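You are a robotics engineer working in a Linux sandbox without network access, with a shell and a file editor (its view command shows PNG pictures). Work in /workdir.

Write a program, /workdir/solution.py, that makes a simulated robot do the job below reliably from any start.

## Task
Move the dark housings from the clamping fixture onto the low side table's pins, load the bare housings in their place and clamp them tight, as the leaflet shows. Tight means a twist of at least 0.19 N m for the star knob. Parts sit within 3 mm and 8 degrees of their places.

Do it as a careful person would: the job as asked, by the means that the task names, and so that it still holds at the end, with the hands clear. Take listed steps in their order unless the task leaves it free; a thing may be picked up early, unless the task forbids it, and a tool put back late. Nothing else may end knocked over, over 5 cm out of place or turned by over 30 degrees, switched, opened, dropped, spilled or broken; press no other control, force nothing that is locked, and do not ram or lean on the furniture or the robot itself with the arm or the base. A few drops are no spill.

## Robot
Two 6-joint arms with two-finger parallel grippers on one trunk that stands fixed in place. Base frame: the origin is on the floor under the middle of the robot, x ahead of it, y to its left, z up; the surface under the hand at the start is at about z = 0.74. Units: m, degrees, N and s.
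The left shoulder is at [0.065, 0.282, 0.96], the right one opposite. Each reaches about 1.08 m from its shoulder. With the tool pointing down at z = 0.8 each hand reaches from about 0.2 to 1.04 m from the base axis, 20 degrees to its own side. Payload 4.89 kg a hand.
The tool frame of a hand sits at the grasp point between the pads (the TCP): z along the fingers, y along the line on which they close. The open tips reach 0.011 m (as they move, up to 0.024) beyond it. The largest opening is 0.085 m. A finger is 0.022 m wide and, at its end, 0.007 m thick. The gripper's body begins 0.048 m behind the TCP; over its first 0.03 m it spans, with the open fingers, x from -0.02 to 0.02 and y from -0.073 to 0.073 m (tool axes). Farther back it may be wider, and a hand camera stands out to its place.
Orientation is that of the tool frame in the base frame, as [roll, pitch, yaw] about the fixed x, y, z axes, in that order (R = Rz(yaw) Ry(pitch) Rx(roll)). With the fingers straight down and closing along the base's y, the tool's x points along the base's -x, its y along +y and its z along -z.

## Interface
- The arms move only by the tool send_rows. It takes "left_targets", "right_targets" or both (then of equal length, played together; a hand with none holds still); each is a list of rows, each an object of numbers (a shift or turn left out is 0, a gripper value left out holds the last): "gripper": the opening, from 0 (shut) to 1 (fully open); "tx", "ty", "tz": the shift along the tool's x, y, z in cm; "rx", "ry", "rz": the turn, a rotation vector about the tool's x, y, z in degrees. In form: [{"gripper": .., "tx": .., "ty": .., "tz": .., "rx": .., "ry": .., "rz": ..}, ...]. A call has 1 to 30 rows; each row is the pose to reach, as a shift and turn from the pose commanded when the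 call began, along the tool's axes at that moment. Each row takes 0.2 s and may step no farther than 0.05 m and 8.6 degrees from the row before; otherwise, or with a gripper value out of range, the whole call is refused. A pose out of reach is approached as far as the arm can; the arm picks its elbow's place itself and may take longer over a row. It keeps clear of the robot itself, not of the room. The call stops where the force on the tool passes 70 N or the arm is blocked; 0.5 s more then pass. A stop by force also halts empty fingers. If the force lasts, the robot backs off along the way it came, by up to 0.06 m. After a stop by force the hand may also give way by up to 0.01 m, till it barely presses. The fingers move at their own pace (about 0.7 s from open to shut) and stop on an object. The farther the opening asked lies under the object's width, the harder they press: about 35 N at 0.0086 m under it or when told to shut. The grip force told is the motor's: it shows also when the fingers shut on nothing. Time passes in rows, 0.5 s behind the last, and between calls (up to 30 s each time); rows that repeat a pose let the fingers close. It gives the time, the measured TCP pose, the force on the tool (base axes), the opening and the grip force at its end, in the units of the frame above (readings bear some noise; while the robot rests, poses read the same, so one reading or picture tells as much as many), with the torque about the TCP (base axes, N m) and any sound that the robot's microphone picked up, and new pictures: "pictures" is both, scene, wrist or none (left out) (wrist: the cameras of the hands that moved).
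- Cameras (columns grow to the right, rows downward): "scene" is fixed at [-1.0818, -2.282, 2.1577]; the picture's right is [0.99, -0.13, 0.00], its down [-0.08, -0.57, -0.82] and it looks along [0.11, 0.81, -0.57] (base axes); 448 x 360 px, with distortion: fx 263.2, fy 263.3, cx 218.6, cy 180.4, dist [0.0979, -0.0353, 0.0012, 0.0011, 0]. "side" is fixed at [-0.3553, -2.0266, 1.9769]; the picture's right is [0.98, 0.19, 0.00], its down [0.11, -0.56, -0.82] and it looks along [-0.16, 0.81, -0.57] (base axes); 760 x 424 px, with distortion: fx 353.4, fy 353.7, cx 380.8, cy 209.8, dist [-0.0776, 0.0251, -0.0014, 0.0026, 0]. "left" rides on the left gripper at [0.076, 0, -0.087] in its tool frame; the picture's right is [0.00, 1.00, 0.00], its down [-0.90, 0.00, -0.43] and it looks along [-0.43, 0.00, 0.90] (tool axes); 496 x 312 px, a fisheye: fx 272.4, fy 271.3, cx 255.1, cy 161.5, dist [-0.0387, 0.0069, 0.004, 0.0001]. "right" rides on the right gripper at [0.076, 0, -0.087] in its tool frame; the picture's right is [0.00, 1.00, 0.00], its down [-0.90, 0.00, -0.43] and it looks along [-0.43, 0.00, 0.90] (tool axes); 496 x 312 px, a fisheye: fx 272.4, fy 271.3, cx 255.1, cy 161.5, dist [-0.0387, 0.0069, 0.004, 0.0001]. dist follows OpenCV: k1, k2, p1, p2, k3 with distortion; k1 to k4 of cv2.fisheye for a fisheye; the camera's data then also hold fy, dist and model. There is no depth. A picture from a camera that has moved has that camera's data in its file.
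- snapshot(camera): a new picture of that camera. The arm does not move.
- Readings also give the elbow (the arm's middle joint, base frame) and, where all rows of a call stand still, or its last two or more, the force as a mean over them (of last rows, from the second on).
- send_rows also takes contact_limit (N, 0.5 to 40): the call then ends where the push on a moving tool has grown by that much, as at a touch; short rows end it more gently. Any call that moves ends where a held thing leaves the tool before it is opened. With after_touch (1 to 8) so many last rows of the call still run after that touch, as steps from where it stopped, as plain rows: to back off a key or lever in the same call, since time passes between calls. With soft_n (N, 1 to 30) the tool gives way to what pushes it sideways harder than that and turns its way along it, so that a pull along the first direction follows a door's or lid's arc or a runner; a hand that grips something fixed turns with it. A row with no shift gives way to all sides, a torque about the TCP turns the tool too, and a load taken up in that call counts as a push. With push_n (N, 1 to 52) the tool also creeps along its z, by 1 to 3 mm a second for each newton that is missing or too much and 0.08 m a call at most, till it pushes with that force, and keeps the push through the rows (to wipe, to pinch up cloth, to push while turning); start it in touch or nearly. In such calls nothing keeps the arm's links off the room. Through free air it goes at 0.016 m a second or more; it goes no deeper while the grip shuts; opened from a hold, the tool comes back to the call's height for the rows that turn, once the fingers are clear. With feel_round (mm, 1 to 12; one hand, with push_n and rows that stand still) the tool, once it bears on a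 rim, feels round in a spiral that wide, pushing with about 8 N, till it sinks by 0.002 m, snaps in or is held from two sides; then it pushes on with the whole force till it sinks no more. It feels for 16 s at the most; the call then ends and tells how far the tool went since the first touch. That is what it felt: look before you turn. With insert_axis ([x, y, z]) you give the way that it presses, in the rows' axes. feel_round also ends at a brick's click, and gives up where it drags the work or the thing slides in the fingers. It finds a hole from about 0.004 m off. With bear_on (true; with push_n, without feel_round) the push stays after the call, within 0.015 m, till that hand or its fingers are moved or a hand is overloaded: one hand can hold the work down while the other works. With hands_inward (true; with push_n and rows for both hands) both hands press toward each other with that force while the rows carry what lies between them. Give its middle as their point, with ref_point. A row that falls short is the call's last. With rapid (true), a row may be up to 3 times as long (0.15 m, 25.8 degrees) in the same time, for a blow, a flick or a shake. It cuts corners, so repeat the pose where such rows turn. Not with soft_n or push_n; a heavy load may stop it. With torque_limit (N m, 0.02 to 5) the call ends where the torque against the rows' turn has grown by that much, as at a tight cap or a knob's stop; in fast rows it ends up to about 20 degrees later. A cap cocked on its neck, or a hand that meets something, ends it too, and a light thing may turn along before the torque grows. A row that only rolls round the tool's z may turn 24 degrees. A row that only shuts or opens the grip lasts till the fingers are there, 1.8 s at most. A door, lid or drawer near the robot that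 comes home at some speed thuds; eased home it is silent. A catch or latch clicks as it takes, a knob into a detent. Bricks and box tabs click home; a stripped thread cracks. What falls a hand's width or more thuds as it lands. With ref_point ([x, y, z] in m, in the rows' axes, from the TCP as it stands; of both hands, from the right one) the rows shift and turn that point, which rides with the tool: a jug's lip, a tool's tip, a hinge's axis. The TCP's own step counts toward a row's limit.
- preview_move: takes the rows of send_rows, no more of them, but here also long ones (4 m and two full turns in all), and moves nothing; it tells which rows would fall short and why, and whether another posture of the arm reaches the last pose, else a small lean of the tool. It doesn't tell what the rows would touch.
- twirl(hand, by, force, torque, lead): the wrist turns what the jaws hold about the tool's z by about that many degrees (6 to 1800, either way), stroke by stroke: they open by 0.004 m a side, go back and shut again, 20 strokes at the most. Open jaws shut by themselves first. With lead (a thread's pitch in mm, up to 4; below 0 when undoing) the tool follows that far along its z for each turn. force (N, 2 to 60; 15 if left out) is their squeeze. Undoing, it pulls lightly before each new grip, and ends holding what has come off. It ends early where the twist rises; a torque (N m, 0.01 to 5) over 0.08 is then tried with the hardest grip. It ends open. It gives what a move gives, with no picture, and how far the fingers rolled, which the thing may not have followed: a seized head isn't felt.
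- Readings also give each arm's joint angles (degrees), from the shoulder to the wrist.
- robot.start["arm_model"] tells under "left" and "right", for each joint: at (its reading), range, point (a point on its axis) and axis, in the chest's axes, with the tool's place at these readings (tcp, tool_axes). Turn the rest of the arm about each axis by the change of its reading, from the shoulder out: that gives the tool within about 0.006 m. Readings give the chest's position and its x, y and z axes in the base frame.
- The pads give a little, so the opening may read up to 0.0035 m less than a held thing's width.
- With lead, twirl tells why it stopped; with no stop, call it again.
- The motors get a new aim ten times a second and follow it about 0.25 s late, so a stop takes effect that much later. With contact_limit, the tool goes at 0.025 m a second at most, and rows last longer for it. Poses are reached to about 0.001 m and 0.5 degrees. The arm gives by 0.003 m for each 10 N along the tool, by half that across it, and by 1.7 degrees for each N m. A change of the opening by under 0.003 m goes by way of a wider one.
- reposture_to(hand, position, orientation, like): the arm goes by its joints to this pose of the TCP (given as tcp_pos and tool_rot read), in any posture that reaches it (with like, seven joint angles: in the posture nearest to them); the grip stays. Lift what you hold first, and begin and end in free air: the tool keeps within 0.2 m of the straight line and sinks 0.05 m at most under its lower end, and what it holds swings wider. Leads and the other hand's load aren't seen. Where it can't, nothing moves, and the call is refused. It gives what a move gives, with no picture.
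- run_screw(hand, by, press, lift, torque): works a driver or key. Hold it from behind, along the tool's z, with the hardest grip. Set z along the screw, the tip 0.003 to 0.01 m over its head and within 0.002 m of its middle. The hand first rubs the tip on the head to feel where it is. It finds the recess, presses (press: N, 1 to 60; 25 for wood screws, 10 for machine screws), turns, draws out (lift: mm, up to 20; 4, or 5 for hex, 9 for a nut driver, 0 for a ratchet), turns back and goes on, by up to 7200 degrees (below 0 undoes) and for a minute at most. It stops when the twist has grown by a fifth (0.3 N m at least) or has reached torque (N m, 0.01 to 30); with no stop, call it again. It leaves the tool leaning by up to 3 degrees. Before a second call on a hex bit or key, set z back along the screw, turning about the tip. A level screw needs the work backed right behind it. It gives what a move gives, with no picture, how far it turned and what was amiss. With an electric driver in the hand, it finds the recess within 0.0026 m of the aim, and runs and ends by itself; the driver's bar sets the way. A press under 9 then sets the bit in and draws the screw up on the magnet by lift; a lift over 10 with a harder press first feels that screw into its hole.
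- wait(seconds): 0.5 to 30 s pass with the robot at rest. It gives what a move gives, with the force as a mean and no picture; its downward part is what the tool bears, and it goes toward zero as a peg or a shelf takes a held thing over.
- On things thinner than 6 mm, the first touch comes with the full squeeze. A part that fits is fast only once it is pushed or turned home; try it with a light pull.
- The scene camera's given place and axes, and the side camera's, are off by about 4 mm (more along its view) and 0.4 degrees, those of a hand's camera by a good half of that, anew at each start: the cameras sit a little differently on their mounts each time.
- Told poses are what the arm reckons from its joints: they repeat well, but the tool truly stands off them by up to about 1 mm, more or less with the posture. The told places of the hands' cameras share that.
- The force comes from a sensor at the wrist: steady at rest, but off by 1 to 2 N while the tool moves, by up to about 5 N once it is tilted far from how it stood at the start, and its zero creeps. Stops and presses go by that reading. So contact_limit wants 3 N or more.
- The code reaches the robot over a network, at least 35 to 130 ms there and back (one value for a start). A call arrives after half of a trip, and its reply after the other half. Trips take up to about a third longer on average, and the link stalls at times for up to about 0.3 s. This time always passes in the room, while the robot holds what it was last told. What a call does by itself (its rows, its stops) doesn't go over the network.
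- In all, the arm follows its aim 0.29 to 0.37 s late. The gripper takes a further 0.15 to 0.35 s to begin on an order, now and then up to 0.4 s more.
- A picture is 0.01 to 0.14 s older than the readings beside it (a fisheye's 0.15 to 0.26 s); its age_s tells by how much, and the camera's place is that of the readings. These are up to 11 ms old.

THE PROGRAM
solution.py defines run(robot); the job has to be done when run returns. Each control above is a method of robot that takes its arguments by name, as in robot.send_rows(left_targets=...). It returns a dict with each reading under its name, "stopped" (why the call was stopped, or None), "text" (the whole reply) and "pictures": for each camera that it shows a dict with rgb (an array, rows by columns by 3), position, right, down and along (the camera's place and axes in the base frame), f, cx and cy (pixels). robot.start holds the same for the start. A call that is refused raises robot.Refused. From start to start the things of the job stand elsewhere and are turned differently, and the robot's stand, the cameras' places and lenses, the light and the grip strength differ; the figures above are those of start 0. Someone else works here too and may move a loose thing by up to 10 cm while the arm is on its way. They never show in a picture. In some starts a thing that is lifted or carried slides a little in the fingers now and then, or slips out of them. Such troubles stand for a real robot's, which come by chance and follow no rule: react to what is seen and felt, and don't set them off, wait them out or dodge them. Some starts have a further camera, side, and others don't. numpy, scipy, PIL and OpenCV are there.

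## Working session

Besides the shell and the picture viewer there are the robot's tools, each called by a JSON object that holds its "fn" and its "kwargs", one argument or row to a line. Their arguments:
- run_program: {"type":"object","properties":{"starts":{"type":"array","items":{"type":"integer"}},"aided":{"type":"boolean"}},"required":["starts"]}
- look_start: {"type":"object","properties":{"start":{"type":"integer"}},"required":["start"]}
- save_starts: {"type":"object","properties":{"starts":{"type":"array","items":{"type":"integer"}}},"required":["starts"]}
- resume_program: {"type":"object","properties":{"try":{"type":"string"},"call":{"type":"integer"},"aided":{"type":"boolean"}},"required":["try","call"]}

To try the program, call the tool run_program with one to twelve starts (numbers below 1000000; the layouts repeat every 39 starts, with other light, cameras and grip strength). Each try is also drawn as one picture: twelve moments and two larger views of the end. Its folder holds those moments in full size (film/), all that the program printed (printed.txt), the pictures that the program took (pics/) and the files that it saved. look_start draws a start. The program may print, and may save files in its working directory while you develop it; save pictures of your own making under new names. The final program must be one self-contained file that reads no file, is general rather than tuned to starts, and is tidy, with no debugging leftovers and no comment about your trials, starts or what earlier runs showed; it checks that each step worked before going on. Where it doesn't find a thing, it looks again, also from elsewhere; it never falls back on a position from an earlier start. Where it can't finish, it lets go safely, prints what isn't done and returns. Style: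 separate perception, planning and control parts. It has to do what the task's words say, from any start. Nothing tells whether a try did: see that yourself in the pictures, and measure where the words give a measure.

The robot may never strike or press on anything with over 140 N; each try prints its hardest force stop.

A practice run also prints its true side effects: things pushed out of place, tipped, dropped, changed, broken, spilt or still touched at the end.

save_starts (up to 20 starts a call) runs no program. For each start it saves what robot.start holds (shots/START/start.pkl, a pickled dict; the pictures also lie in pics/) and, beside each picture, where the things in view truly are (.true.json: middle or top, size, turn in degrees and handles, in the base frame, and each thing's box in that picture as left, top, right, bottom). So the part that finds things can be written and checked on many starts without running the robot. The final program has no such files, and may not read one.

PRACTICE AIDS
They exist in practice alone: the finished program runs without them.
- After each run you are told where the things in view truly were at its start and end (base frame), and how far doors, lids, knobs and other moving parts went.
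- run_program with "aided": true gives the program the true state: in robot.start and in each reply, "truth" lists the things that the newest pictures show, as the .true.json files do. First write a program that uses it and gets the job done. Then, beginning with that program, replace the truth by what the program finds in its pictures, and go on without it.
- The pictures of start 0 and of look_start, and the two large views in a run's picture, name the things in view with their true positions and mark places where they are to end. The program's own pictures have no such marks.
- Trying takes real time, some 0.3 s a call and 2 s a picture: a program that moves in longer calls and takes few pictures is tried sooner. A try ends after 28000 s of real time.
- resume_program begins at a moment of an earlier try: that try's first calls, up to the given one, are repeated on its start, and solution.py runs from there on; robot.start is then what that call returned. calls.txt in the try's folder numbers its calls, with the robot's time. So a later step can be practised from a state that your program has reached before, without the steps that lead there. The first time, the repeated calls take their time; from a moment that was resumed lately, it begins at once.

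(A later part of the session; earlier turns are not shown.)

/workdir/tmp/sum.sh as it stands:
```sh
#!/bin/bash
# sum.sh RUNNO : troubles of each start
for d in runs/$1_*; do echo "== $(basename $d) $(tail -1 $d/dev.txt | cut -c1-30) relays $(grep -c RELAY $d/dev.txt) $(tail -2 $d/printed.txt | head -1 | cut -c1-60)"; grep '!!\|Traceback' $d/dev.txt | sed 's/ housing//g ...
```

```bash
cd /workdir; wc -l src/*.py; ls runs | tail -20; bash tmp/sum.sh 021 | head -120
```

```text
   28 src/00_head.py
  102 src/10_geometry.py
  280 src/20_shapes.py
  102 src/30_views.py
  200 src/32_fitting.py
  216 src/34_scene.py
  101 src/40_kinematics.py
   65 src/42_grips.py
  233 src/44_planner.py
   90 src/50_control.py
  291 src/52_worker.py
  121 src/60_job.py
 1829 total
019_start2009
019_start2010
019_start2012
019_start2013
019_start2014
020_start3003
020_start3010
020_start3020
021_start4043
021_start4044
021_start4045
021_start4046
021_start4047
021_start4048
021_start4049
021_start4050
021_start4051
021_start4052
021_start4053
021_start4054
== 021_start4043 [358 928s] END relays 0 Done: all parts are seated, and the star knob has borne a tw
[172 374s] !! _confirm the bare isn't where it was expected
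[294 627s] !! _seat the right hand didn't get through: stopped in row 11 (right hand): the held thing left the tool
[298 634s] !! _move the right hand didn't get through: stopped in row 4 (right hand): the force on the tool passed its limit at 70 N (the re
[299 635s] !! _move the right hand didn't get through: stopped in row 5 (right hand): the held thing left the tool
[309 660s] !! _confirm the spider isn't where it was expected
== 021_start4044 [317 848s] END relays 0 Done: all parts are seated, and the star knob has borne a tw
== 021_start4045 [353 930s] END relays 1 Done: all parts are seated, and the star knob has borne a tw
== 021_start4046 [351 914s] END relays 0 Done: all parts are seated, and the star knob has borne a tw
[300 638s] !! _move the right hand didn't get through: stopped in row 11 (right hand): the held thing left the tool
== 021_start4047 [351 977s] END relays 1 Done: all parts are seated, and the star knob has borne a tw
[131 311s] !! _move the right hand didn't get through: it fell short
== 021_start4048 [372 998s] END relays 1 Done: all parts are seated, and the star knob has borne a tw
[320 724s] !! _move the right hand didn't get through: stopped in row 11 (right hand): the held thing left the tool
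== 021_start4049 [323 832s] END relays 0 Done: all parts are seated, and the star knob has borne a tw
[162 343s] !! _confirm the bare isn't where it was expected
== 021_start4050 [310 811s] END relays 0 Done: all parts are seated, and the star knob has borne a tw
== 021_start4051 [321 882s] END relays 0 Done: all parts are seated, and the star knob has borne a tw
== 021_start4052 [319 840s] END relays 0 Done: all parts are seated, and the star knob has borne a tw
== 021_start4053 [323 903s] END relays 0 Done: all parts are seated, and the star knob has borne a tw
== 021_start4054 [440 1184s] END relays 1 Done: all parts are seated, and the star knob has borne a tw
[267 605s] !! pick the right hand didn't get through: stopped in row 7 (right hand): the held thing left the tool
[296 676s] !! pick the right hand didn't get through: stopped in row 11 (right hand): the held thing left the tool
[346 801s] !! _confirm the star knob isn't where it was expected
[368 854s] !! pick there is no room to grip the star knob
```

```bash
cd /workdir; cat src/00_head.py src/10_geometry.py src/20_shapes.py
```

```text
"""Change the housings on a clamping fixture.

The dark housings go onto the side table's pins, the bare ones onto the fixture's pins, then
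the spider goes onto the post and the star knob is screwed tight. The parts of this file:

    geometry     poses and outlines
    shapes       what the things and the gripper look like
    perception   finds the things in the pictures of the hands' cameras
    planning     chooses grasps, free spots and paths that touch nothing
    control      moves the arms and checks every step
    job          the order of the work
"""
import itertools
from contextlib import contextmanager, suppress
from dataclasses import dataclass, replace
from functools import cache, cached_property
from operator import itemgetter

import cv2
import numpy as np
from scipy.linalg import block_diag
from scipy.spatial import ConvexHull
from scipy.spatial.transform import Rotation

MM = 0.001
TABLE_Z = 0.74
HANDS = ("right", "left")
TWIST = 0.38        # N m; twice what counts as tight
# ---------------------------------------------------------------------------------------------
# Geometry
# ---------------------------------------------------------------------------------------------

def frame(position=(0.0, 0.0, 0.0), rotation=np.eye(3)):
    """A pose as a 4 x 4 matrix, or a stack of them."""
    position, rotation = np.asarray(position, float), np.asarray(rotation, float)
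    pose = np.zeros(np.broadcast_shapes(position.shape[:-1], rotation.shape[:-2]) + (4, 4))
    pose[..., :3, :3], pose[..., :3, 3], pose[..., 3, 3] = rotation, position, 1.0
    return pose


def shift(x=0.0, y=0.0, z=0.0):
    return frame((x, y, z))


def turn(axis, degrees):
    return frame(rotation=Rotation.from_euler(axis, degrees, degrees=True).as_matrix())


def motion(step):
    """The pose for a shift and a rotation vector, given as six numbers."""
    return frame(step[..., :3], Rotation.from_rotvec(step[..., 3:]).as_matrix())


def step_of(pose):
    """The shift and the rotation vector of a pose, as six numbers."""
    rotation = Rotation.from_matrix(pose[..., :3, :3]).as_rotvec()
    return np.concatenate([pose[..., :3, 3], rotation], axis=-1)


def inverse(pose):
    return np.linalg.inv(pose)


def carry(pose, points):
    """Points given in a frame (or in each of a stack of frames), in that frame's parent."""
    return points @ np.swapaxes(pose[..., :3, :3], -1, -2) + pose[..., None, :3, 3]


def nudged(pose, step, pivot):
    """A pose shifted and turned about a pivot, all in base axes."""
    return frame(pivot) @ motion(step) @ frame(-pivot) @ pose


def apart(first, second):
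    """Distance (m) and angle (degrees) between two poses."""
    step = step_of(inverse(first) @ second)
    return np.linalg.norm(step[..., :3], axis=-1), np.degrees(np.linalg.norm(step[..., 3:], axis=-1))


def lean_of(pose):
    """Angle (degrees) between a frame's z axis and the upright."""
    return np.degrees(np.arccos(np.clip(pose[..., 2, 2], -1.0, 1.0)))


def lowest(poses, points):
    """The height of the lowest of some points that ride on a pose, or on each of a stack of poses."""
    return (poses[..., 2, :3] @ points.T).min(axis=-1) + poses[..., 2, 3]


def unit(vectors):
    return vectors / (np.linalg.norm(vectors, axis=-1, keepdims=True) + 1e-12)


def rounded(*circles):
    """The anticlockwise convex outline around circles given as (x, y, radius)."""
    angles = np.radians(np.arange(0, 360, 15))
    ring = np.c_[np.cos(angles), np.sin(angles)]
    points = np.vstack([(x, y) + ring * radius * 1.005 for x, y, radius in circles])
    return points[ConvexHull(points).vertices]


def box(x0, x1, y0, y1):
    x0, x1, y0, y1 = *sorted((x0, x1)), *sorted((y0, y1))
    return np.array([(x0, y0), (x1, y0), (x1, y1), (x0, y1)], float)


def along(outline, spacing):
    """Evenly spaced points on a closed outline, and its direction at each."""
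    sides = np.roll(outline, -1, axis=0) - outline
    lengths = np.linalg.norm(sides, axis=1)
    ends = np.cumsum(lengths)
    count = max(6, round(ends[-1] / spacing))
    places = (np.arange(count) + 0.5) * ends[-1] / count
    side = np.searchsorted(ends, places)
    directions = unit(sides[side])
    return outline[side] + directions * (places - ends[side] + lengths[side])[:, None], directions


def outward(directions):
    """The level outward normals of an anticlockwise outline."""
    return np.c_[directions[:, 1], -directions[:, 0], np.zeros(len(directions))]


def at_height(points, z):
    return np.c_[points, np.full(len(points), float(z))]


def depth_in(outline, place):
    """How far a place lies inside an outline (negative outside)."""
    return cv2.pointPolygonTest(outline.astype(np.float32), (float(place[0]), float(place[1])), True)
# ---------------------------------------------------------------------------------------------
# Shapes (dimensions in mm, each shape in its own frame with z up from its underside)
# ---------------------------------------------------------------------------------------------

GREEN, DARK, LIGHT, YELLOW, BLUE, TAN, CREAM, MASKED, NOT_DARK = range(9)
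UP = np.array([0.0, 0.0, 1.0])
NEAR = 20 * MM


class Shape:
    """A rigid body made of convex prisms, with the contours and colours that a camera sees."""

    def __init__(self, name, spacing, symmetry=1):
        self.name = name
        self.spacing = spacing
        self.symmetry = symmetry            # how often a full turn about z brings it onto itself
        self.solids = []                    # (face planes, lowest corner, highest corner)
        self.skin = np.zeros((0, 3))        # points spread over the surface
        self.contours = np.zeros((0, 14))   # point, direction, both faces' normals, is a crease, range
        self.patches = np.zeros((0, 8))     # point, normal, colour, weight
        self.seats = []                     # poses that it offers to other things

    def prism(self, outline, low, high, seen="top side bottom", place=np.eye(4)):
        """Add a convex prism; `seen` names the edges that show in pictures."""
        corners = carry(place, np.vstack([at_height(outline, low), at_height(outline, high)]) * MM)
        planes = np.unique(ConvexHull(corners).equations.round(7), axis=0)
        self.solids.append((planes, corners.min(axis=0), corners.max(axis=0)))
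        points, directions = along(outline, self.spacing)
        for name, z, face in (("top", high, UP), ("bottom", low, -UP)):
            if name in seen:
                self._contour(at_height(points, z), at_height(directions, 0), outward(directions), face, 1, place)
        count = max(1, round((high - low) / self.spacing))
        if "side" in seen:
            faces = outward(unit(np.roll(outline, -1, axis=0) - outline))
            before = np.roll(faces, 1, axis=0)
            for z in low + (np.arange(count) + 0.5) * (high - low) / count:
                self._contour(at_height(outline, z), UP, faces, before, np.sum(faces * before, 1) < 0.7, place)
        rings = [at_height(points, z) * MM for z in np.linspace(low, high, count + 1)]
        self.skin = np.vstack([self.skin, carry(place, np.vstack(rings))] + [corners] * (len(outline) < 9))

    def mark(self, outline, z, within=np.inf):
        """Add the contour of a hole or of a spot in a level face, which shows within some distance."""
        points, directions = along(outline, self.spacing)
        self._contour(at_height(points, z), at_height(directions, 0), UP, UP, 1, np.eye(4), within * MM)

    def colour(self, points, normals, colour, weight):
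        """Add surface points of one colour, which share a weight."""
        columns = [np.broadcast_to(normals, points.shape), np.tile((colour, weight / len(points)), (len(points), 1))]
        self.patches = np.vstack([self.patches, np.hstack([points * MM] + columns)])

    def colour_ring(self, outline, z, spacing, colour, weight, normal=UP):
        self.colour(at_height(along(outline, spacing)[0], z), normal, colour, weight)

    def colour_wall(self, outline, heights, spacing, colour, weight):
        points, directions = along(outline, spacing)
        for z in heights:
            self.colour(at_height(points, z), outward(directions), colour, weight / len(heights))

    def _contour(self, points, direction, face, other_face, crease, place, within=np.inf):
        vectors = [np.broadcast_to(v, points.shape) @ place[:3, :3].T for v in (direction, face, other_face)]
        rows = np.c_[carry(place, points * MM), np.hstack(vectors), np.broadcast_to(crease, len(points)),
                     np.full(len(points), within)]
        self.contours = np.vstack([self.contours, rows])

    @cached_property
    def middle(self):
        return (self.skin.min(axis=0) + self.skin.max(axis=0)) / 2

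    @cached_property
    def radius(self):
        return np.linalg.norm(self.skin - self.middle, axis=1).max()

    @cached_property
    def pivot(self):
        """The middle of what shows from above."""
        return np.average(self.patches[:, :3], axis=0, weights=self.patches[:, 7] * (self.patches[:, 5] > 0))

    def distance(self, points, limit):
        """How far at least points lie outside the body (negative inside), up to a limit."""
        nearest = np.full(len(points), limit)
        for planes, low, high in self.solids:
            outside_box = np.maximum(low - points, points - high).max(axis=1)
            close = np.flatnonzero(outside_box < limit)
            outside = (points[close] @ planes[:, :3].T + planes[:, 3]).max(axis=1)
            nearest[close] = np.minimum(nearest[close], np.maximum(outside, outside_box[close]))
        return nearest

    def hides(self, points, eye, margin=-0.7 * MM):
        """Which points the body, grown by a margin, hides from an eye."""
        planes = np.vstack([solid[0] for solid in self.solids])
        firsts = np.cumsum([0] + [len(solid[0]) for solid in self.solids[:-1]])
        start = points @ planes[:, :3].T + planes[:, 3] - margin
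        slope = planes[:, :3] @ eye + planes[:, 3] - margin - start + 1e-12
        crossing = -start / slope
        enters = np.maximum.reduceat(np.where(slope < 0, crossing, 0.0), firsts, axis=1)
        leaves = np.minimum.reduceat(np.where(slope > 0, crossing, 1.0), firsts, axis=1)
        return np.any(np.maximum(enters, 0.0) < np.minimum(leaves, 1.0), axis=1)


def disc(x, y, radius):
    return rounded((x, y, radius))


def housing_shape(name, colour):
    """A diamond foot, a drop-shaped body and a cap with a bright boss; x points to the dot."""
    shape = Shape(name, spacing=6)
    foot = rounded((-2, 0, 27.6), (39, 0, 8), (-38, 0, 9))
    shape.prism(foot, 0, 6, "top bottom")
    shape.prism(HOUSING_BODY, 6, 71, "side")
    shape.prism(rounded((-2, 0, 26.5), (18.5, 0, 12.5)), 71, 77, "top bottom")
    shape.prism(disc(-2, 0, 13), 77, 84, "top")
    shape.mark(disc(-2, 0, 6.7), 84)
    shape.mark(disc(22.9, 0, 4.5), 77.3)
    shape.mark(disc(-2, 0, 13), 77, within=150)
    for angle in np.radians((60, 120, 180, 240, 300)):
        shape.mark(disc(-2 + 22 * np.cos(angle), 22 * np.sin(angle), 2.2), 78.5, within=150)
    shape.mark(disc(39, 0, 2.9), 6)
    shape.mark(disc(-38, 0, 3.9), 6)
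    shape.colour_wall(HOUSING_BODY, (15, 30, 45, 62), 14, colour, 10)
    shape.colour_wall(foot, (3,), 12, LIGHT, 3)
    shape.colour_ring(disc(-2, 0, 19), 77, 20, colour, 1.5)
    shape.colour(at_height(np.array([(x * 33, y * 9) for x in (1, -1) for y in (1, -1)]), 6), UP, colour, 1.5)
    shape.colour_ring(rounded((0, 0, 20), (30, 0, 5), (-30, 0, 5)), 0, 20, colour, 4, -UP)
    shape.colour_ring(disc(-2, 0, 10), 84, 8, LIGHT, 1.5)
    shape.colour_ring(disc(-2, 0, 2.5), 84, 4, DARK, 1)
    shape.colour_ring(disc(22.9, 0, 1.5), 77, 4, YELLOW, 1.5)
    return shape


def spider_shape():
    """A hub with a square hole along x and y, and four arms on the diagonals."""
    shape = Shape("spider", spacing=7, symmetry=4)
    shape.prism(disc(0, 0, 18), 0, 20, "top side")
    shape.mark(box(-7, 7, -7, 7), 20)
    for x in (49.5, -49.5):
        shape.prism(rounded((x, 49.5, 10), (-x, -49.5, 10)), 0, 10, "top bottom")
        shape.colour(at_height(np.outer((-1, -0.7, -0.4, 0.4, 0.7, 1), (x, 49.5)), 10), UP, TAN, 2)
    shape.colour_ring(disc(0, 0, 13), 20, 10, TAN, 1)
    return shape


def knob_shape():
    """A six-pointed star with a point along x, on a brass collar."""
    shape = Shape("star knob", spacing=3, symmetry=6)
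    angles = np.radians(np.arange(0, 360, 30))
    star = np.c_[np.cos(angles), np.sin(angles)] * np.tile((20.0, 16.5), 6)[:, None]
    shape.prism(star, 3.5, 20)
    shape.prism(disc(0, 0, 9), 0, 3.5, "")
    shape.mark(disc(0, 0, 4.2), 20)
    shape.colour_ring(disc(0, 0, 13), 20, 7, DARK, 2)
    shape.colour_wall(disc(0, 0, 17), (8, 15), 12, DARK, 2)
    shape.colour_ring(disc(0, 0, 29), 0, 15, NOT_DARK, 2)
    shape.colour_ring(disc(0, 0, 7), 0, 6, YELLOW, 1, -UP)
    return shape


def add_seat(shape, x, y, base, top, toward, colour):
    """A round pad between a yellow-collared and a dark pin; `toward` is +1 or -1 along y."""
    shape.prism(disc(x, y, 22), base, top, "top")
    shape.colour_ring(disc(x, y, 14), top, 15, colour, 1)
    for offset, collar in ((41, YELLOW), (-36, DARK)):
        shape.prism(disc(x, y + toward * offset, 7.5), base, top, "top")
        shape.prism(box(x - 3, x + 3, y + toward * offset - 3, y + toward * offset + 3), top, top + 15, "")
        shape.colour_ring(disc(x, y + toward * offset, 4.5), top, 5, collar, 0.5)
    shape.seats.append(shift(x * MM, (y + 2 * toward) * MM, top * MM) @ turn("z", 90 * toward))


def fixture_shape():
    shape = Shape("fixture", spacing=9, symmetry=2)
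    shape.prism(box(-95, 95, -125, 125), 0, 14, "top")
    shape.colour_ring(box(-86, 86, -116, 116), 14, 40, LIGHT, 6)
    shape.colour_ring(box(-110, 110, -140, 140), 0, 45, GREEN, 5)
    for x, y in itertools.product((1, -1), repeat=2):
        add_seat(shape, 50 * x, 50 * y, 14, 26, y, LIGHT)
        shape.mark(disc(82 * x, 112 * y, 4), 14)
    shape.prism(box(-6.9, 6.9, -6.9, 6.9), 14, 122, "side")
    shape.prism(disc(0, 0, 3.7), 122, 144, "top")
    return shape


def side_table_shape():
    shape = Shape("side table", spacing=9)
    shape.prism(box(-98, 98, -126, 120), 54, 62.5, "")
    shape.mark(box(-95.8, 95.8, -123.8, 117.6), 62.5)
    shape.colour_ring(box(-80, 80, -114, 108), 62.5, 40, BLUE, 6)
    shape.colour_ring(box(-10, 10, -100, 100), 62.5, 50, BLUE, 2)
    for x, y in itertools.product((1, -1), repeat=2):
        add_seat(shape, 48 * x, 59 * y, 62, 69, -1, CREAM)
        leg = np.array([83 * x, 108 * y - 3])
        shape.prism(leg + box(-15, 15, -15, 15), 0, 3, "")
        shape.prism(leg + box(-8, 8, -8, 8), 3, 54, "")
    return shape


def leaflet_shape():
    """A sheet that leans back on a prop, away from its lower edge along y."""
    shape = Shape("leaflet", spacing=25)
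    length, sheet = 306, turn("y", -60)
    shape.prism(box(0, length, -210, 210), -2, 0, "top", sheet)
    shape.prism(np.array([(5, 0), (193, 0), (153, 256)]), -208, 208, "", turn("x", 90))
    face = np.array(list(itertools.product(np.linspace(0.05, 0.95, 6) * length, np.linspace(-204, 204, 7), [0])))
    shape.colour(carry(sheet, face), sheet[:3, 2], CREAM, 6)
    border = [(-8, y) for y in range(-200, 201, 50)] + [(x, y) for x in (2, 10, 20) for y in (-218, 218)]
    shape.colour(at_height(np.array(border), 0), UP, GREEN, 3)
    return shape


def finger_reach(opening):
    """How far the finger tips stand beyond the TCP at an opening."""
    return np.sqrt((57.5 * MM) ** 2 - (opening / 2 - 5.7 * MM) ** 2) - 33 * MM


def finger_shape(opening):
    """Both fingers with their knuckles, in the tool frame."""
    shape = Shape("gripper", spacing=12)
    half, tip = opening / 2 / MM, finger_reach(opening) / MM
    for side in (1, -1):
        shape.prism(box(-11, 11, side * half, side * (half + 7.5)), tip - 7, tip, "")
        shape.prism(box(-11, 11, side * half, side * (half + 13.5)), tip - 39, tip - 7, "")
        shape.prism(box(-20, 20, side * (half - 2), side * (half + 32)), -50, tip - 42, "")
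        shape.prism(box(-20, 20, side * 25, side * 73), -100, -48, "")
    return shape


@cache
def gripper_points(opening):
    """Points all over the gripper and its camera, in the tool frame."""
    shape = finger_shape(opening)
    shape.spacing = 18
    shape.prism(box(-20, 20, -25, 25), -90, -48, "")
    shape.prism(box(-55, -30, -30, 30), -118, -82, "")
    shape.prism(box(60, 100, -16, 16), -115, -83, "")
    shape.prism(disc(0, 0, 40), -150, -90, "")
    undersides = np.array([(0, 0, -48), (70, 0, -83), (80, 0, -83), (90, 0, -83), (48, 0, -100)]) * MM
    return np.vstack([shape.skin, undersides])


HOUSING_BODY = rounded((-2, 0, 25), (18.5, 0, 11))
HOUSING_REVERSED = shift(x=-4 * MM) @ turn("z", 180)     # all but its nose looks the same after this half turn
DARK_HOUSING = housing_shape("dark housing", DARK)
BARE_HOUSING = housing_shape("bare housing", LIGHT)
SPIDER = spider_shape()
KNOB = knob_shape()
FIXTURE = fixture_shape()
SIDE_TABLE = side_table_shape()
LEAFLET = leaflet_shape()

STATIONS = (SIDE_TABLE, FIXTURE, LEAFLET)
HOUSINGS = (DARK_HOUSING, BARE_HOUSING)
PARTS = (*HOUSINGS, SPIDER, KNOB)
EXPECTED = {SIDE_TABLE: 1, FIXTURE: 1, LEAFLET: 1, DARK_HOUSING: 4, BARE_HOUSING: 4, SPIDER: 1, KNOB: 1}

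SPIDER_SEAT, KNOB_SEAT = 110 * MM, 138 * MM     # heights on the fixture; the knob's is where its thread starts
KNOB_TRAVEL = 8 * MM
THREAD_LEAD = 1.25 * MM
LEAD_IN = {DARK_HOUSING: 15 * MM, BARE_HOUSING: 15 * MM, SPIDER: 34 * MM, KNOB: 6 * MM}    # from a pin's tip down


def turns_of(shape):
    """The turns about z in which a shape fits its seat."""
    return np.array([turn("z", yaw) for yaw in range(0, 360, 10 if shape is KNOB else 360 // shape.symmetry)])


@dataclass(eq=False)
class Thing:
    """A shape at a pose in the base frame."""
    shape: Shape
    pose: np.ndarray
    seated: bool = False        # was felt and seen to go home on a seat

    @property
    def middle(self):
        return carry(self.pose, self.shape.middle[None])[0]

    @property
    def pivot(self):
        return carry(self.pose, self.shape.pivot[None])[0]

    def distance(self, points, limit=NEAR):
        return self.shape.distance(carry(inverse(self.pose), points), limit)
```

```bash
cd /workdir; cat src/30_views.py src/32_fitting.py
```

```text
# ---------------------------------------------------------------------------------------------
# Perception: pictures
# ---------------------------------------------------------------------------------------------

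# Log ratios red/green and blue/green of each colour, relative to those of the table top.
TINTS = {GREEN: (0.0, 0.0), LIGHT: (0.17, 0.15), YELLOW: (0.27, -0.22), BLUE: (-0.02, 0.33),
         TAN: (0.40, -0.07), CREAM: (0.21, 0.05)}
DARK_BELOW = -0.25      # log brightness, relative to the table top, under which grey is dark
FACINGS = np.radians(np.arange(0, 180, 22.5))


def tool_pose(reading, hand):
    rotation = Rotation.from_euler("xyz", reading[f"{hand}_tool_rot"], degrees=True)
    return frame(reading[f"{hand}_tcp_pos"], rotation.as_matrix())


class Camera:
    """A hand's camera, with what the pictures have told about its mount and its colours."""

    def __init__(self):
        self.mount = np.zeros(6)
        self.table_colour = np.log([105.0, 128.0, 122.0])

    def colours_of(self, rgb):
        """The colour class of each pixel, judged against the green table top."""
        logs = np.log(rgb + 8.0)
        red, green, blue = np.moveaxis(logs, -1, 0)
        table = (green - (red + blue) / 2 > 0.07) & (green > blue - 0.03) & (green > np.maximum(red + 0.06, 4.2))
        if table.mean() > 0.03:
            self.table_colour = np.median(logs[table], axis=0)
        logs -= self.table_colour
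        red, blue = logs[..., 0] - logs[..., 1], logs[..., 2] - logs[..., 1]
        misfit = [(red - tint[0]) ** 2 + (blue - tint[1]) ** 2 for tint in TINTS.values()]
        colours = np.array(list(TINTS), np.uint8)[np.argmin(misfit, axis=0)]
        brightness = logs.mean(axis=-1)
        colours[np.isin(colours, (LIGHT, CREAM)) & (brightness < DARK_BELOW)] = DARK
        colours[brightness < -0.8] = DARK
        return colours


class View:
    """One fisheye picture of a hand's camera."""

    def __init__(self, camera, reading, hand):
        picture = reading["pictures"][hand]
        axes = np.transpose([picture["right"], picture["down"], picture["along"]])
        self.camera = camera
        self.told = frame(picture["position"], Rotation.from_matrix(axes).as_matrix())
        self.focal = np.array([picture["f"], picture["fy"]])
        self.centre = np.array([picture["cx"], picture["cy"]])
        self.lens = np.r_[picture["dist"][::-1], 1.0]
        self.tool = tool_pose(reading, hand)
        smooth = cv2.GaussianBlur(np.array(picture["rgb"], np.float32), (0, 0), 0.7)
        self.slopes = [cv2.Sobel(smooth, -1, *order, scale=0.125) for order in ((1, 0), (0, 1))]
        self.colours = camera.colours_of(smooth)
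        self._mask_gripper(reading[f"{hand}_gripper_width"])

    @property
    def pose(self):
        return self.told @ motion(self.camera.mount)

    def project(self, points):
        """Pixel coordinates of points in the base frame."""
        pose = self.pose
        local = (points - pose[:3, 3]) @ pose[:3, :3]
        radius = np.hypot(local[..., 0], local[..., 1]) + 1e-9
        angle = np.minimum(np.arctan2(radius, local[..., 2]), 1.5)
        scale = angle * np.polyval(self.lens, angle ** 2) / radius
        return local[..., :2] * scale[..., None] * self.focal + self.centre

    def colours_at(self, pixels):
        """Colour classes at pixel coordinates; MASKED outside the picture and on the gripper."""
        return self.colours[self.cells(pixels)]

    def cells(self, pixels):
        """The rows and the columns nearest to pixel coordinates."""
        index = np.clip(np.rint(pixels), 0, np.array(self.colours.shape[::-1]) - 1).astype(int)
        return index[..., 1], index[..., 0]

    @cached_property
    def nearness(self):
        """For each of some directions, how near each pixel lies to an edge that faces that way (0 to 1)."""
        channel = np.argmax(np.hypot(*self.slopes), axis=-1)[..., None]
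        du, dv = (np.take_along_axis(slope, channel, axis=-1)[..., 0] for slope in self.slopes)
        edges = cv2.Canny(np.int16(du * 16), np.int16(dv * 16), 32, 64, L2gradient=True) > 0
        alike = np.abs(np.cos(np.arctan2(dv, du) - FACINGS[:, None, None])) > 0.92
        distances = [cv2.distanceTransform(np.uint8(~(edges & way & (self.colours != MASKED))), cv2.DIST_L2, 3)
                     for way in alike]
        return np.exp(-np.square(np.minimum(distances, 20.0) / 2.7))

    def _mask_gripper(self, opening):
        height, width = self.colours.shape
        pixels = np.stack(np.meshgrid(np.arange(1.5, width, 4), np.arange(1.5, height, 4)), axis=-1)
        offsets = (pixels - self.centre) / self.focal
        bent = np.linalg.norm(offsets, axis=-1, keepdims=True)
        angle = bent / np.polyval(self.lens, bent ** 2)
        rays = np.concatenate([unit(offsets) * np.sin(angle), np.cos(angle)], axis=-1)
        in_tool = inverse(self.tool) @ self.pose
        hidden = finger_shape(opening).hides(carry(in_tool, rays.reshape(-1, 3)), in_tool[:3, 3], 1.5 * MM)
        mask = cv2.resize(hidden.reshape(rays.shape[:2]).astype(np.uint8), (width, height))
        self.colours[mask > 0] = MASKED
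        self.colours[:3] = self.colours[-3:] = self.colours[:, :3] = self.colours[:, -3:] = MASKED
# ---------------------------------------------------------------------------------------------
# Perception: fitting shapes to pictures
# ---------------------------------------------------------------------------------------------

def likeness_table():
    """How well a seen colour (column) bears out an expected one (row)."""
    table = np.eye(NOT_DARK + 1, MASKED + 1, dtype=np.float32)
    table[NOT_DARK] = 1.0 - table[DARK]
    table[:, MASKED] = 0.4
    table[DARK, LIGHT] = 0.2
    table[LIGHT, [CREAM, DARK]] = 0.8, 0.3
    table[YELLOW, [CREAM, TAN]] = 0.4
    table[CREAM, [LIGHT, DARK]] = 0.3
    return table


def play(millimetres, degrees, axes=np.eye(3)):
    """How far a pose may be off along and about three axes, as a matrix that scales unit steps."""
    return block_diag(axes * np.multiply(millimetres, MM), axes * np.radians(degrees))


LIKENESS = likeness_table()
MOUNT_PLAY = play((2.5, 2.5, 2.5), (0.35, 0.35, 0.35))


def in_sight(points, view, scene):
    """Which points show in a view, hidden neither by the gripper nor by a thing of the scene."""
    shows = view.colours_at(view.project(points)) != MASKED
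    eye = view.pose[:3, 3]
    rays = unit(points - eye)
    for thing in scene:
        toward = thing.middle - eye
        close = np.flatnonzero(shows & (toward @ toward - (rays @ toward) ** 2 < thing.shape.radius ** 2))
        if len(close):
            local = carry(inverse(thing.pose), np.vstack([eye, points[close]]))
            shows[close] = ~thing.shape.hides(local[1:], local[0])
    return shows


def patch_weights(thing, view, scene):
    """How much each colour patch of a thing counts in a view."""
    patches = thing.shape.patches
    points = carry(thing.pose, patches[:, :3])
    facing = np.sum(patches[:, 3:6] @ thing.pose[:3, :3].T * unit(view.pose[:3, 3] - points), axis=1)
    return patches[:, 7] * np.maximum(facing, 0.0) * in_sight(points, view, {thing, *scene})


def exposure(thing, views, scene):
    """How much of a thing some views show; a clear view of it counts about a third."""
    return sum(patch_weights(thing, view, scene).sum() for view in views) / thing.shape.patches[:, 7].sum()


def best_views(thing, views, scene, count=6):
    """The views that show most of a thing."""
    worth = [exposure(thing, [view], scene) / np.linalg.norm(view.pose[:3, 3] - thing.middle) for view in views]
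    return [views[i] for i in np.argsort(worth)[::-1][:count] if worth[i] > 0.1 * max(worth)]


def colour_fit(thing, poses, views, scene):
    """For each of some poses near a thing's own, how well the views' colours agree (0 to 1)."""
    patches = thing.shape.patches
    total, weight = np.zeros(len(poses)), 1e-6
    for view in views:
        weights = patch_weights(thing, view, scene)
        used = weights > 0
        seen = view.colours_at(view.project(carry(poses, patches[used, :3])))
        total += LIKENESS[patches[used, 6].astype(int), seen] @ weights[used]
        weight += weights.sum()
    return total / weight


def search_colours(thing, views, scene, spread, rounds=6, tries=240, kept=20):
    """The pose near a thing's own at which its colours fit best, by sampling ever closer around good poses."""
    random = np.random.default_rng(0)
    moved, mean, cover = Thing(thing.shape, thing.pose), np.zeros(6), np.eye(6)
    for _ in range(rounds):
        steps = random.multivariate_normal(mean, cover, tries)
        fits = colour_fit(moved, nudged(thing.pose, steps @ spread.T, thing.pivot), views, scene)
        best = steps[np.argsort(fits - 0.001 * np.sum(steps ** 2, axis=1))[-kept:]]
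        mean, cover = best.mean(axis=0), 0.9 * (best - mean).T @ (best - mean) / kept + 0.1 * cover
        moved.pose = nudged(thing.pose, spread @ mean, thing.pivot)
    return moved.pose


def visible_contours(thing, view, scene):
    """Points and directions, in the base frame, of the thing's contours that show in a view."""
    contours = thing.shape.contours
    eye = carry(inverse(thing.pose), view.pose[None, :3, 3])
    contours = contours[np.linalg.norm(eye - contours[:, :3], axis=1) < contours[:, 13]]
    sight = unit(eye - contours[:, :3])
    one, other = np.sum(contours[:, 6:9] * sight, axis=1), np.sum(contours[:, 9:12] * sight, axis=1)
    contours = contours[np.where(contours[:, 12] > 0, np.maximum(one, other) > 0.1, one * other < 0)]
    contours = np.c_[carry(thing.pose, contours[:, :3]), contours[:, 3:6] @ thing.pose[:3, :3].T]
    return contours[in_sight(contours[:, :3], view, {thing, *scene})]


def search_edges(thing, views, scene, spread, seed=0, tries=2000, kept=30):
    """A pose, among many around a thing's own, at which its contours run nearest to like edges."""
    random = np.random.default_rng(seed)
    outlines = []
    for view in views:
        contours = visible_contours(thing, view, scene)
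        du, dv = (view.project(contours[:, :3] + MM * contours[:, 3:]) - view.project(contours[:, :3])).T
        facing = np.argmax(np.abs(np.sin(np.arctan2(dv, du) - FACINGS[:, None])), axis=0)
        outlines.append((view, facing, carry(inverse(thing.pose), contours[:, :3])))
    best = np.zeros((1, 6))
    for scatter in (1.0, 0.3, 0.12):
        steps = np.vstack([best, random.choice(best, tries) + random.normal(0.0, scatter, (tries, 6))])
        poses = nudged(thing.pose, steps @ spread.T, thing.middle)
        fits = sum(view.nearness[(facing, *view.cells(view.project(carry(poses, points))))].sum(axis=1)
                   for view, facing, points in outlines)
        best = steps[np.argsort(fits)[-kept:]]
    return nudged(thing.pose, spread @ best[-1], thing.middle)


def edge_offsets(contours, view, reach):
    """Look across each contour for the picture's edge.

    Returns the edge's offset in pixels, how clear it is (0 to 1), and how many pixels the
    contour moves toward it for each metre that its point moves along the base axes.
    """
    points, directions = contours[:, :3], contours[:, 3:]
    pixels = view.project(points)
    change = (view.project(points[:, None] + 1e-4 * np.eye(3)) - pixels[:, None]) / 1e-4
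    tangent = unit(np.einsum("nk,nkc->nc", directions, change))
    normal = tangent[:, ::-1] * (1, -1)
    offsets = np.arange(-reach - 0.5, reach + 0.6, 0.5)
    line = (pixels[:, None] + normal[:, None] * offsets[:, None]).astype(np.float32)
    du, dv = (cv2.remap(slope, line, None, cv2.INTER_LINEAR) for slope in view.slopes)
    across, lengthwise = (np.linalg.norm(du * way[:, :1, None] + dv * way[:, 1:, None], axis=-1)
                          for way in (normal, tangent))
    before, here, after = across[:, :-2], across[:, 1:-1], across[:, 2:]
    strength = np.maximum(here - lengthwise[:, 1:-1] - 1.5, 0.0)
    peak = (here >= before) & (here > after) & (view.colours_at(line[:, 1:-1]) != MASKED)
    clear = strength / (strength + 6.0) * peak
    best = np.arange(len(points)), np.argmax(clear * np.exp(-(offsets[1:-1] / reach) ** 2), axis=1)
    vertex = 0.25 * (before - after)[best] / np.minimum((before - 2 * here + after)[best], -1e-6)
    return offsets[1:-1][best[1]] + np.clip(vertex, -0.25, 0.25), clear[best], np.einsum("nkc,nc->nk", change, normal)


def fit_edges(plays, views, scene, reaches=(4, 3, 2, 2), cameras=()):
    """Move things until their contours lie on the pictures' edges.

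    `plays` maps each thing to how far its pose may be off. The mounts of the given cameras
    are adjusted along with the things.
    """
    slot = {unknown: slice(6 * i, 6 * i + 6) for i, unknown in enumerate([*plays, *cameras])}
    spread = block_diag(*plays.values(), *[MOUNT_PLAY] * len(cameras))
    stiffness = np.linalg.inv(spread @ spread.T)
    moved = np.concatenate([np.zeros(6 * len(plays)), *[camera.mount for camera in cameras]])
    for reach in reaches:
        matrix, pull = stiffness.copy(), -stiffness @ moved
        for view, thing in itertools.product(views, plays):
            contours = visible_contours(thing, view, scene)
            if not len(contours):
                continue
            offset, clear, way = edge_offsets(contours, view, reach)
            rows = np.zeros((len(contours), len(moved)))
            rows[:, slot[thing]] = np.c_[way, np.cross(contours[:, :3] - thing.middle, way)]
            if view.camera in slot:
                axes, eye = view.pose[:3, :3], view.pose[:3, 3]
                rows[:, slot[view.camera]] = -np.c_[way @ axes, np.cross(contours[:, :3] - eye, way) @ axes]
            weights = clear / (1.0 + (3.0 * offset / reach) ** 2)
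            matrix += rows.T * weights @ rows
            pull += rows.T @ (weights * offset)
        step = np.linalg.solve(matrix, pull)
        moved += step
        for thing in plays:
            thing.pose = nudged(thing.pose, step[slot[thing]], thing.middle)
        for camera in cameras:
            camera.mount = moved[slot[camera]].copy()


def edge_fit(thing, views, scene):
    """The share of a thing's visible contours that lie on a clear edge."""
    found, count = 0.0, 5
    for view in views:
        contours = visible_contours(thing, view, scene)
        if len(contours):
            offset, clear, _ = edge_offsets(contours, view, 2)
            found += np.sum(np.minimum(2.0 * clear, 1.0) * np.exp(-(offset / 1.1) ** 2))
            count += len(contours)
    return found / count


def likeness(thing, views, scene):
    """How well the colours and the edges in some views bear a thing out, from 0 to 1."""
    return colour_fit(thing, thing.pose[None], views, scene)[0] ** 2 * edge_fit(thing, views, scene)


def refit(thing, views, scene, spread):
    """Fit a thing that may be well off its pose to the edges of close views; returns how well it fits."""
    others = [other for other in scene if other is not thing]
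    poses = [thing.pose] + [search_edges(thing, views[-1:], others, spread, seed) for seed in range(3)]
    rivals = [Thing(thing.shape, pose) for pose in poses]
    for rival in rivals:
        fit_edges({rival: 0.7 * spread}, views, others)
    fits = [edge_fit(rival, views, others) - 0.02 * (rival is not rivals[0]) for rival in rivals]
    thing.pose = rivals[np.argmax(fits)].pose
    return max(fits)
```

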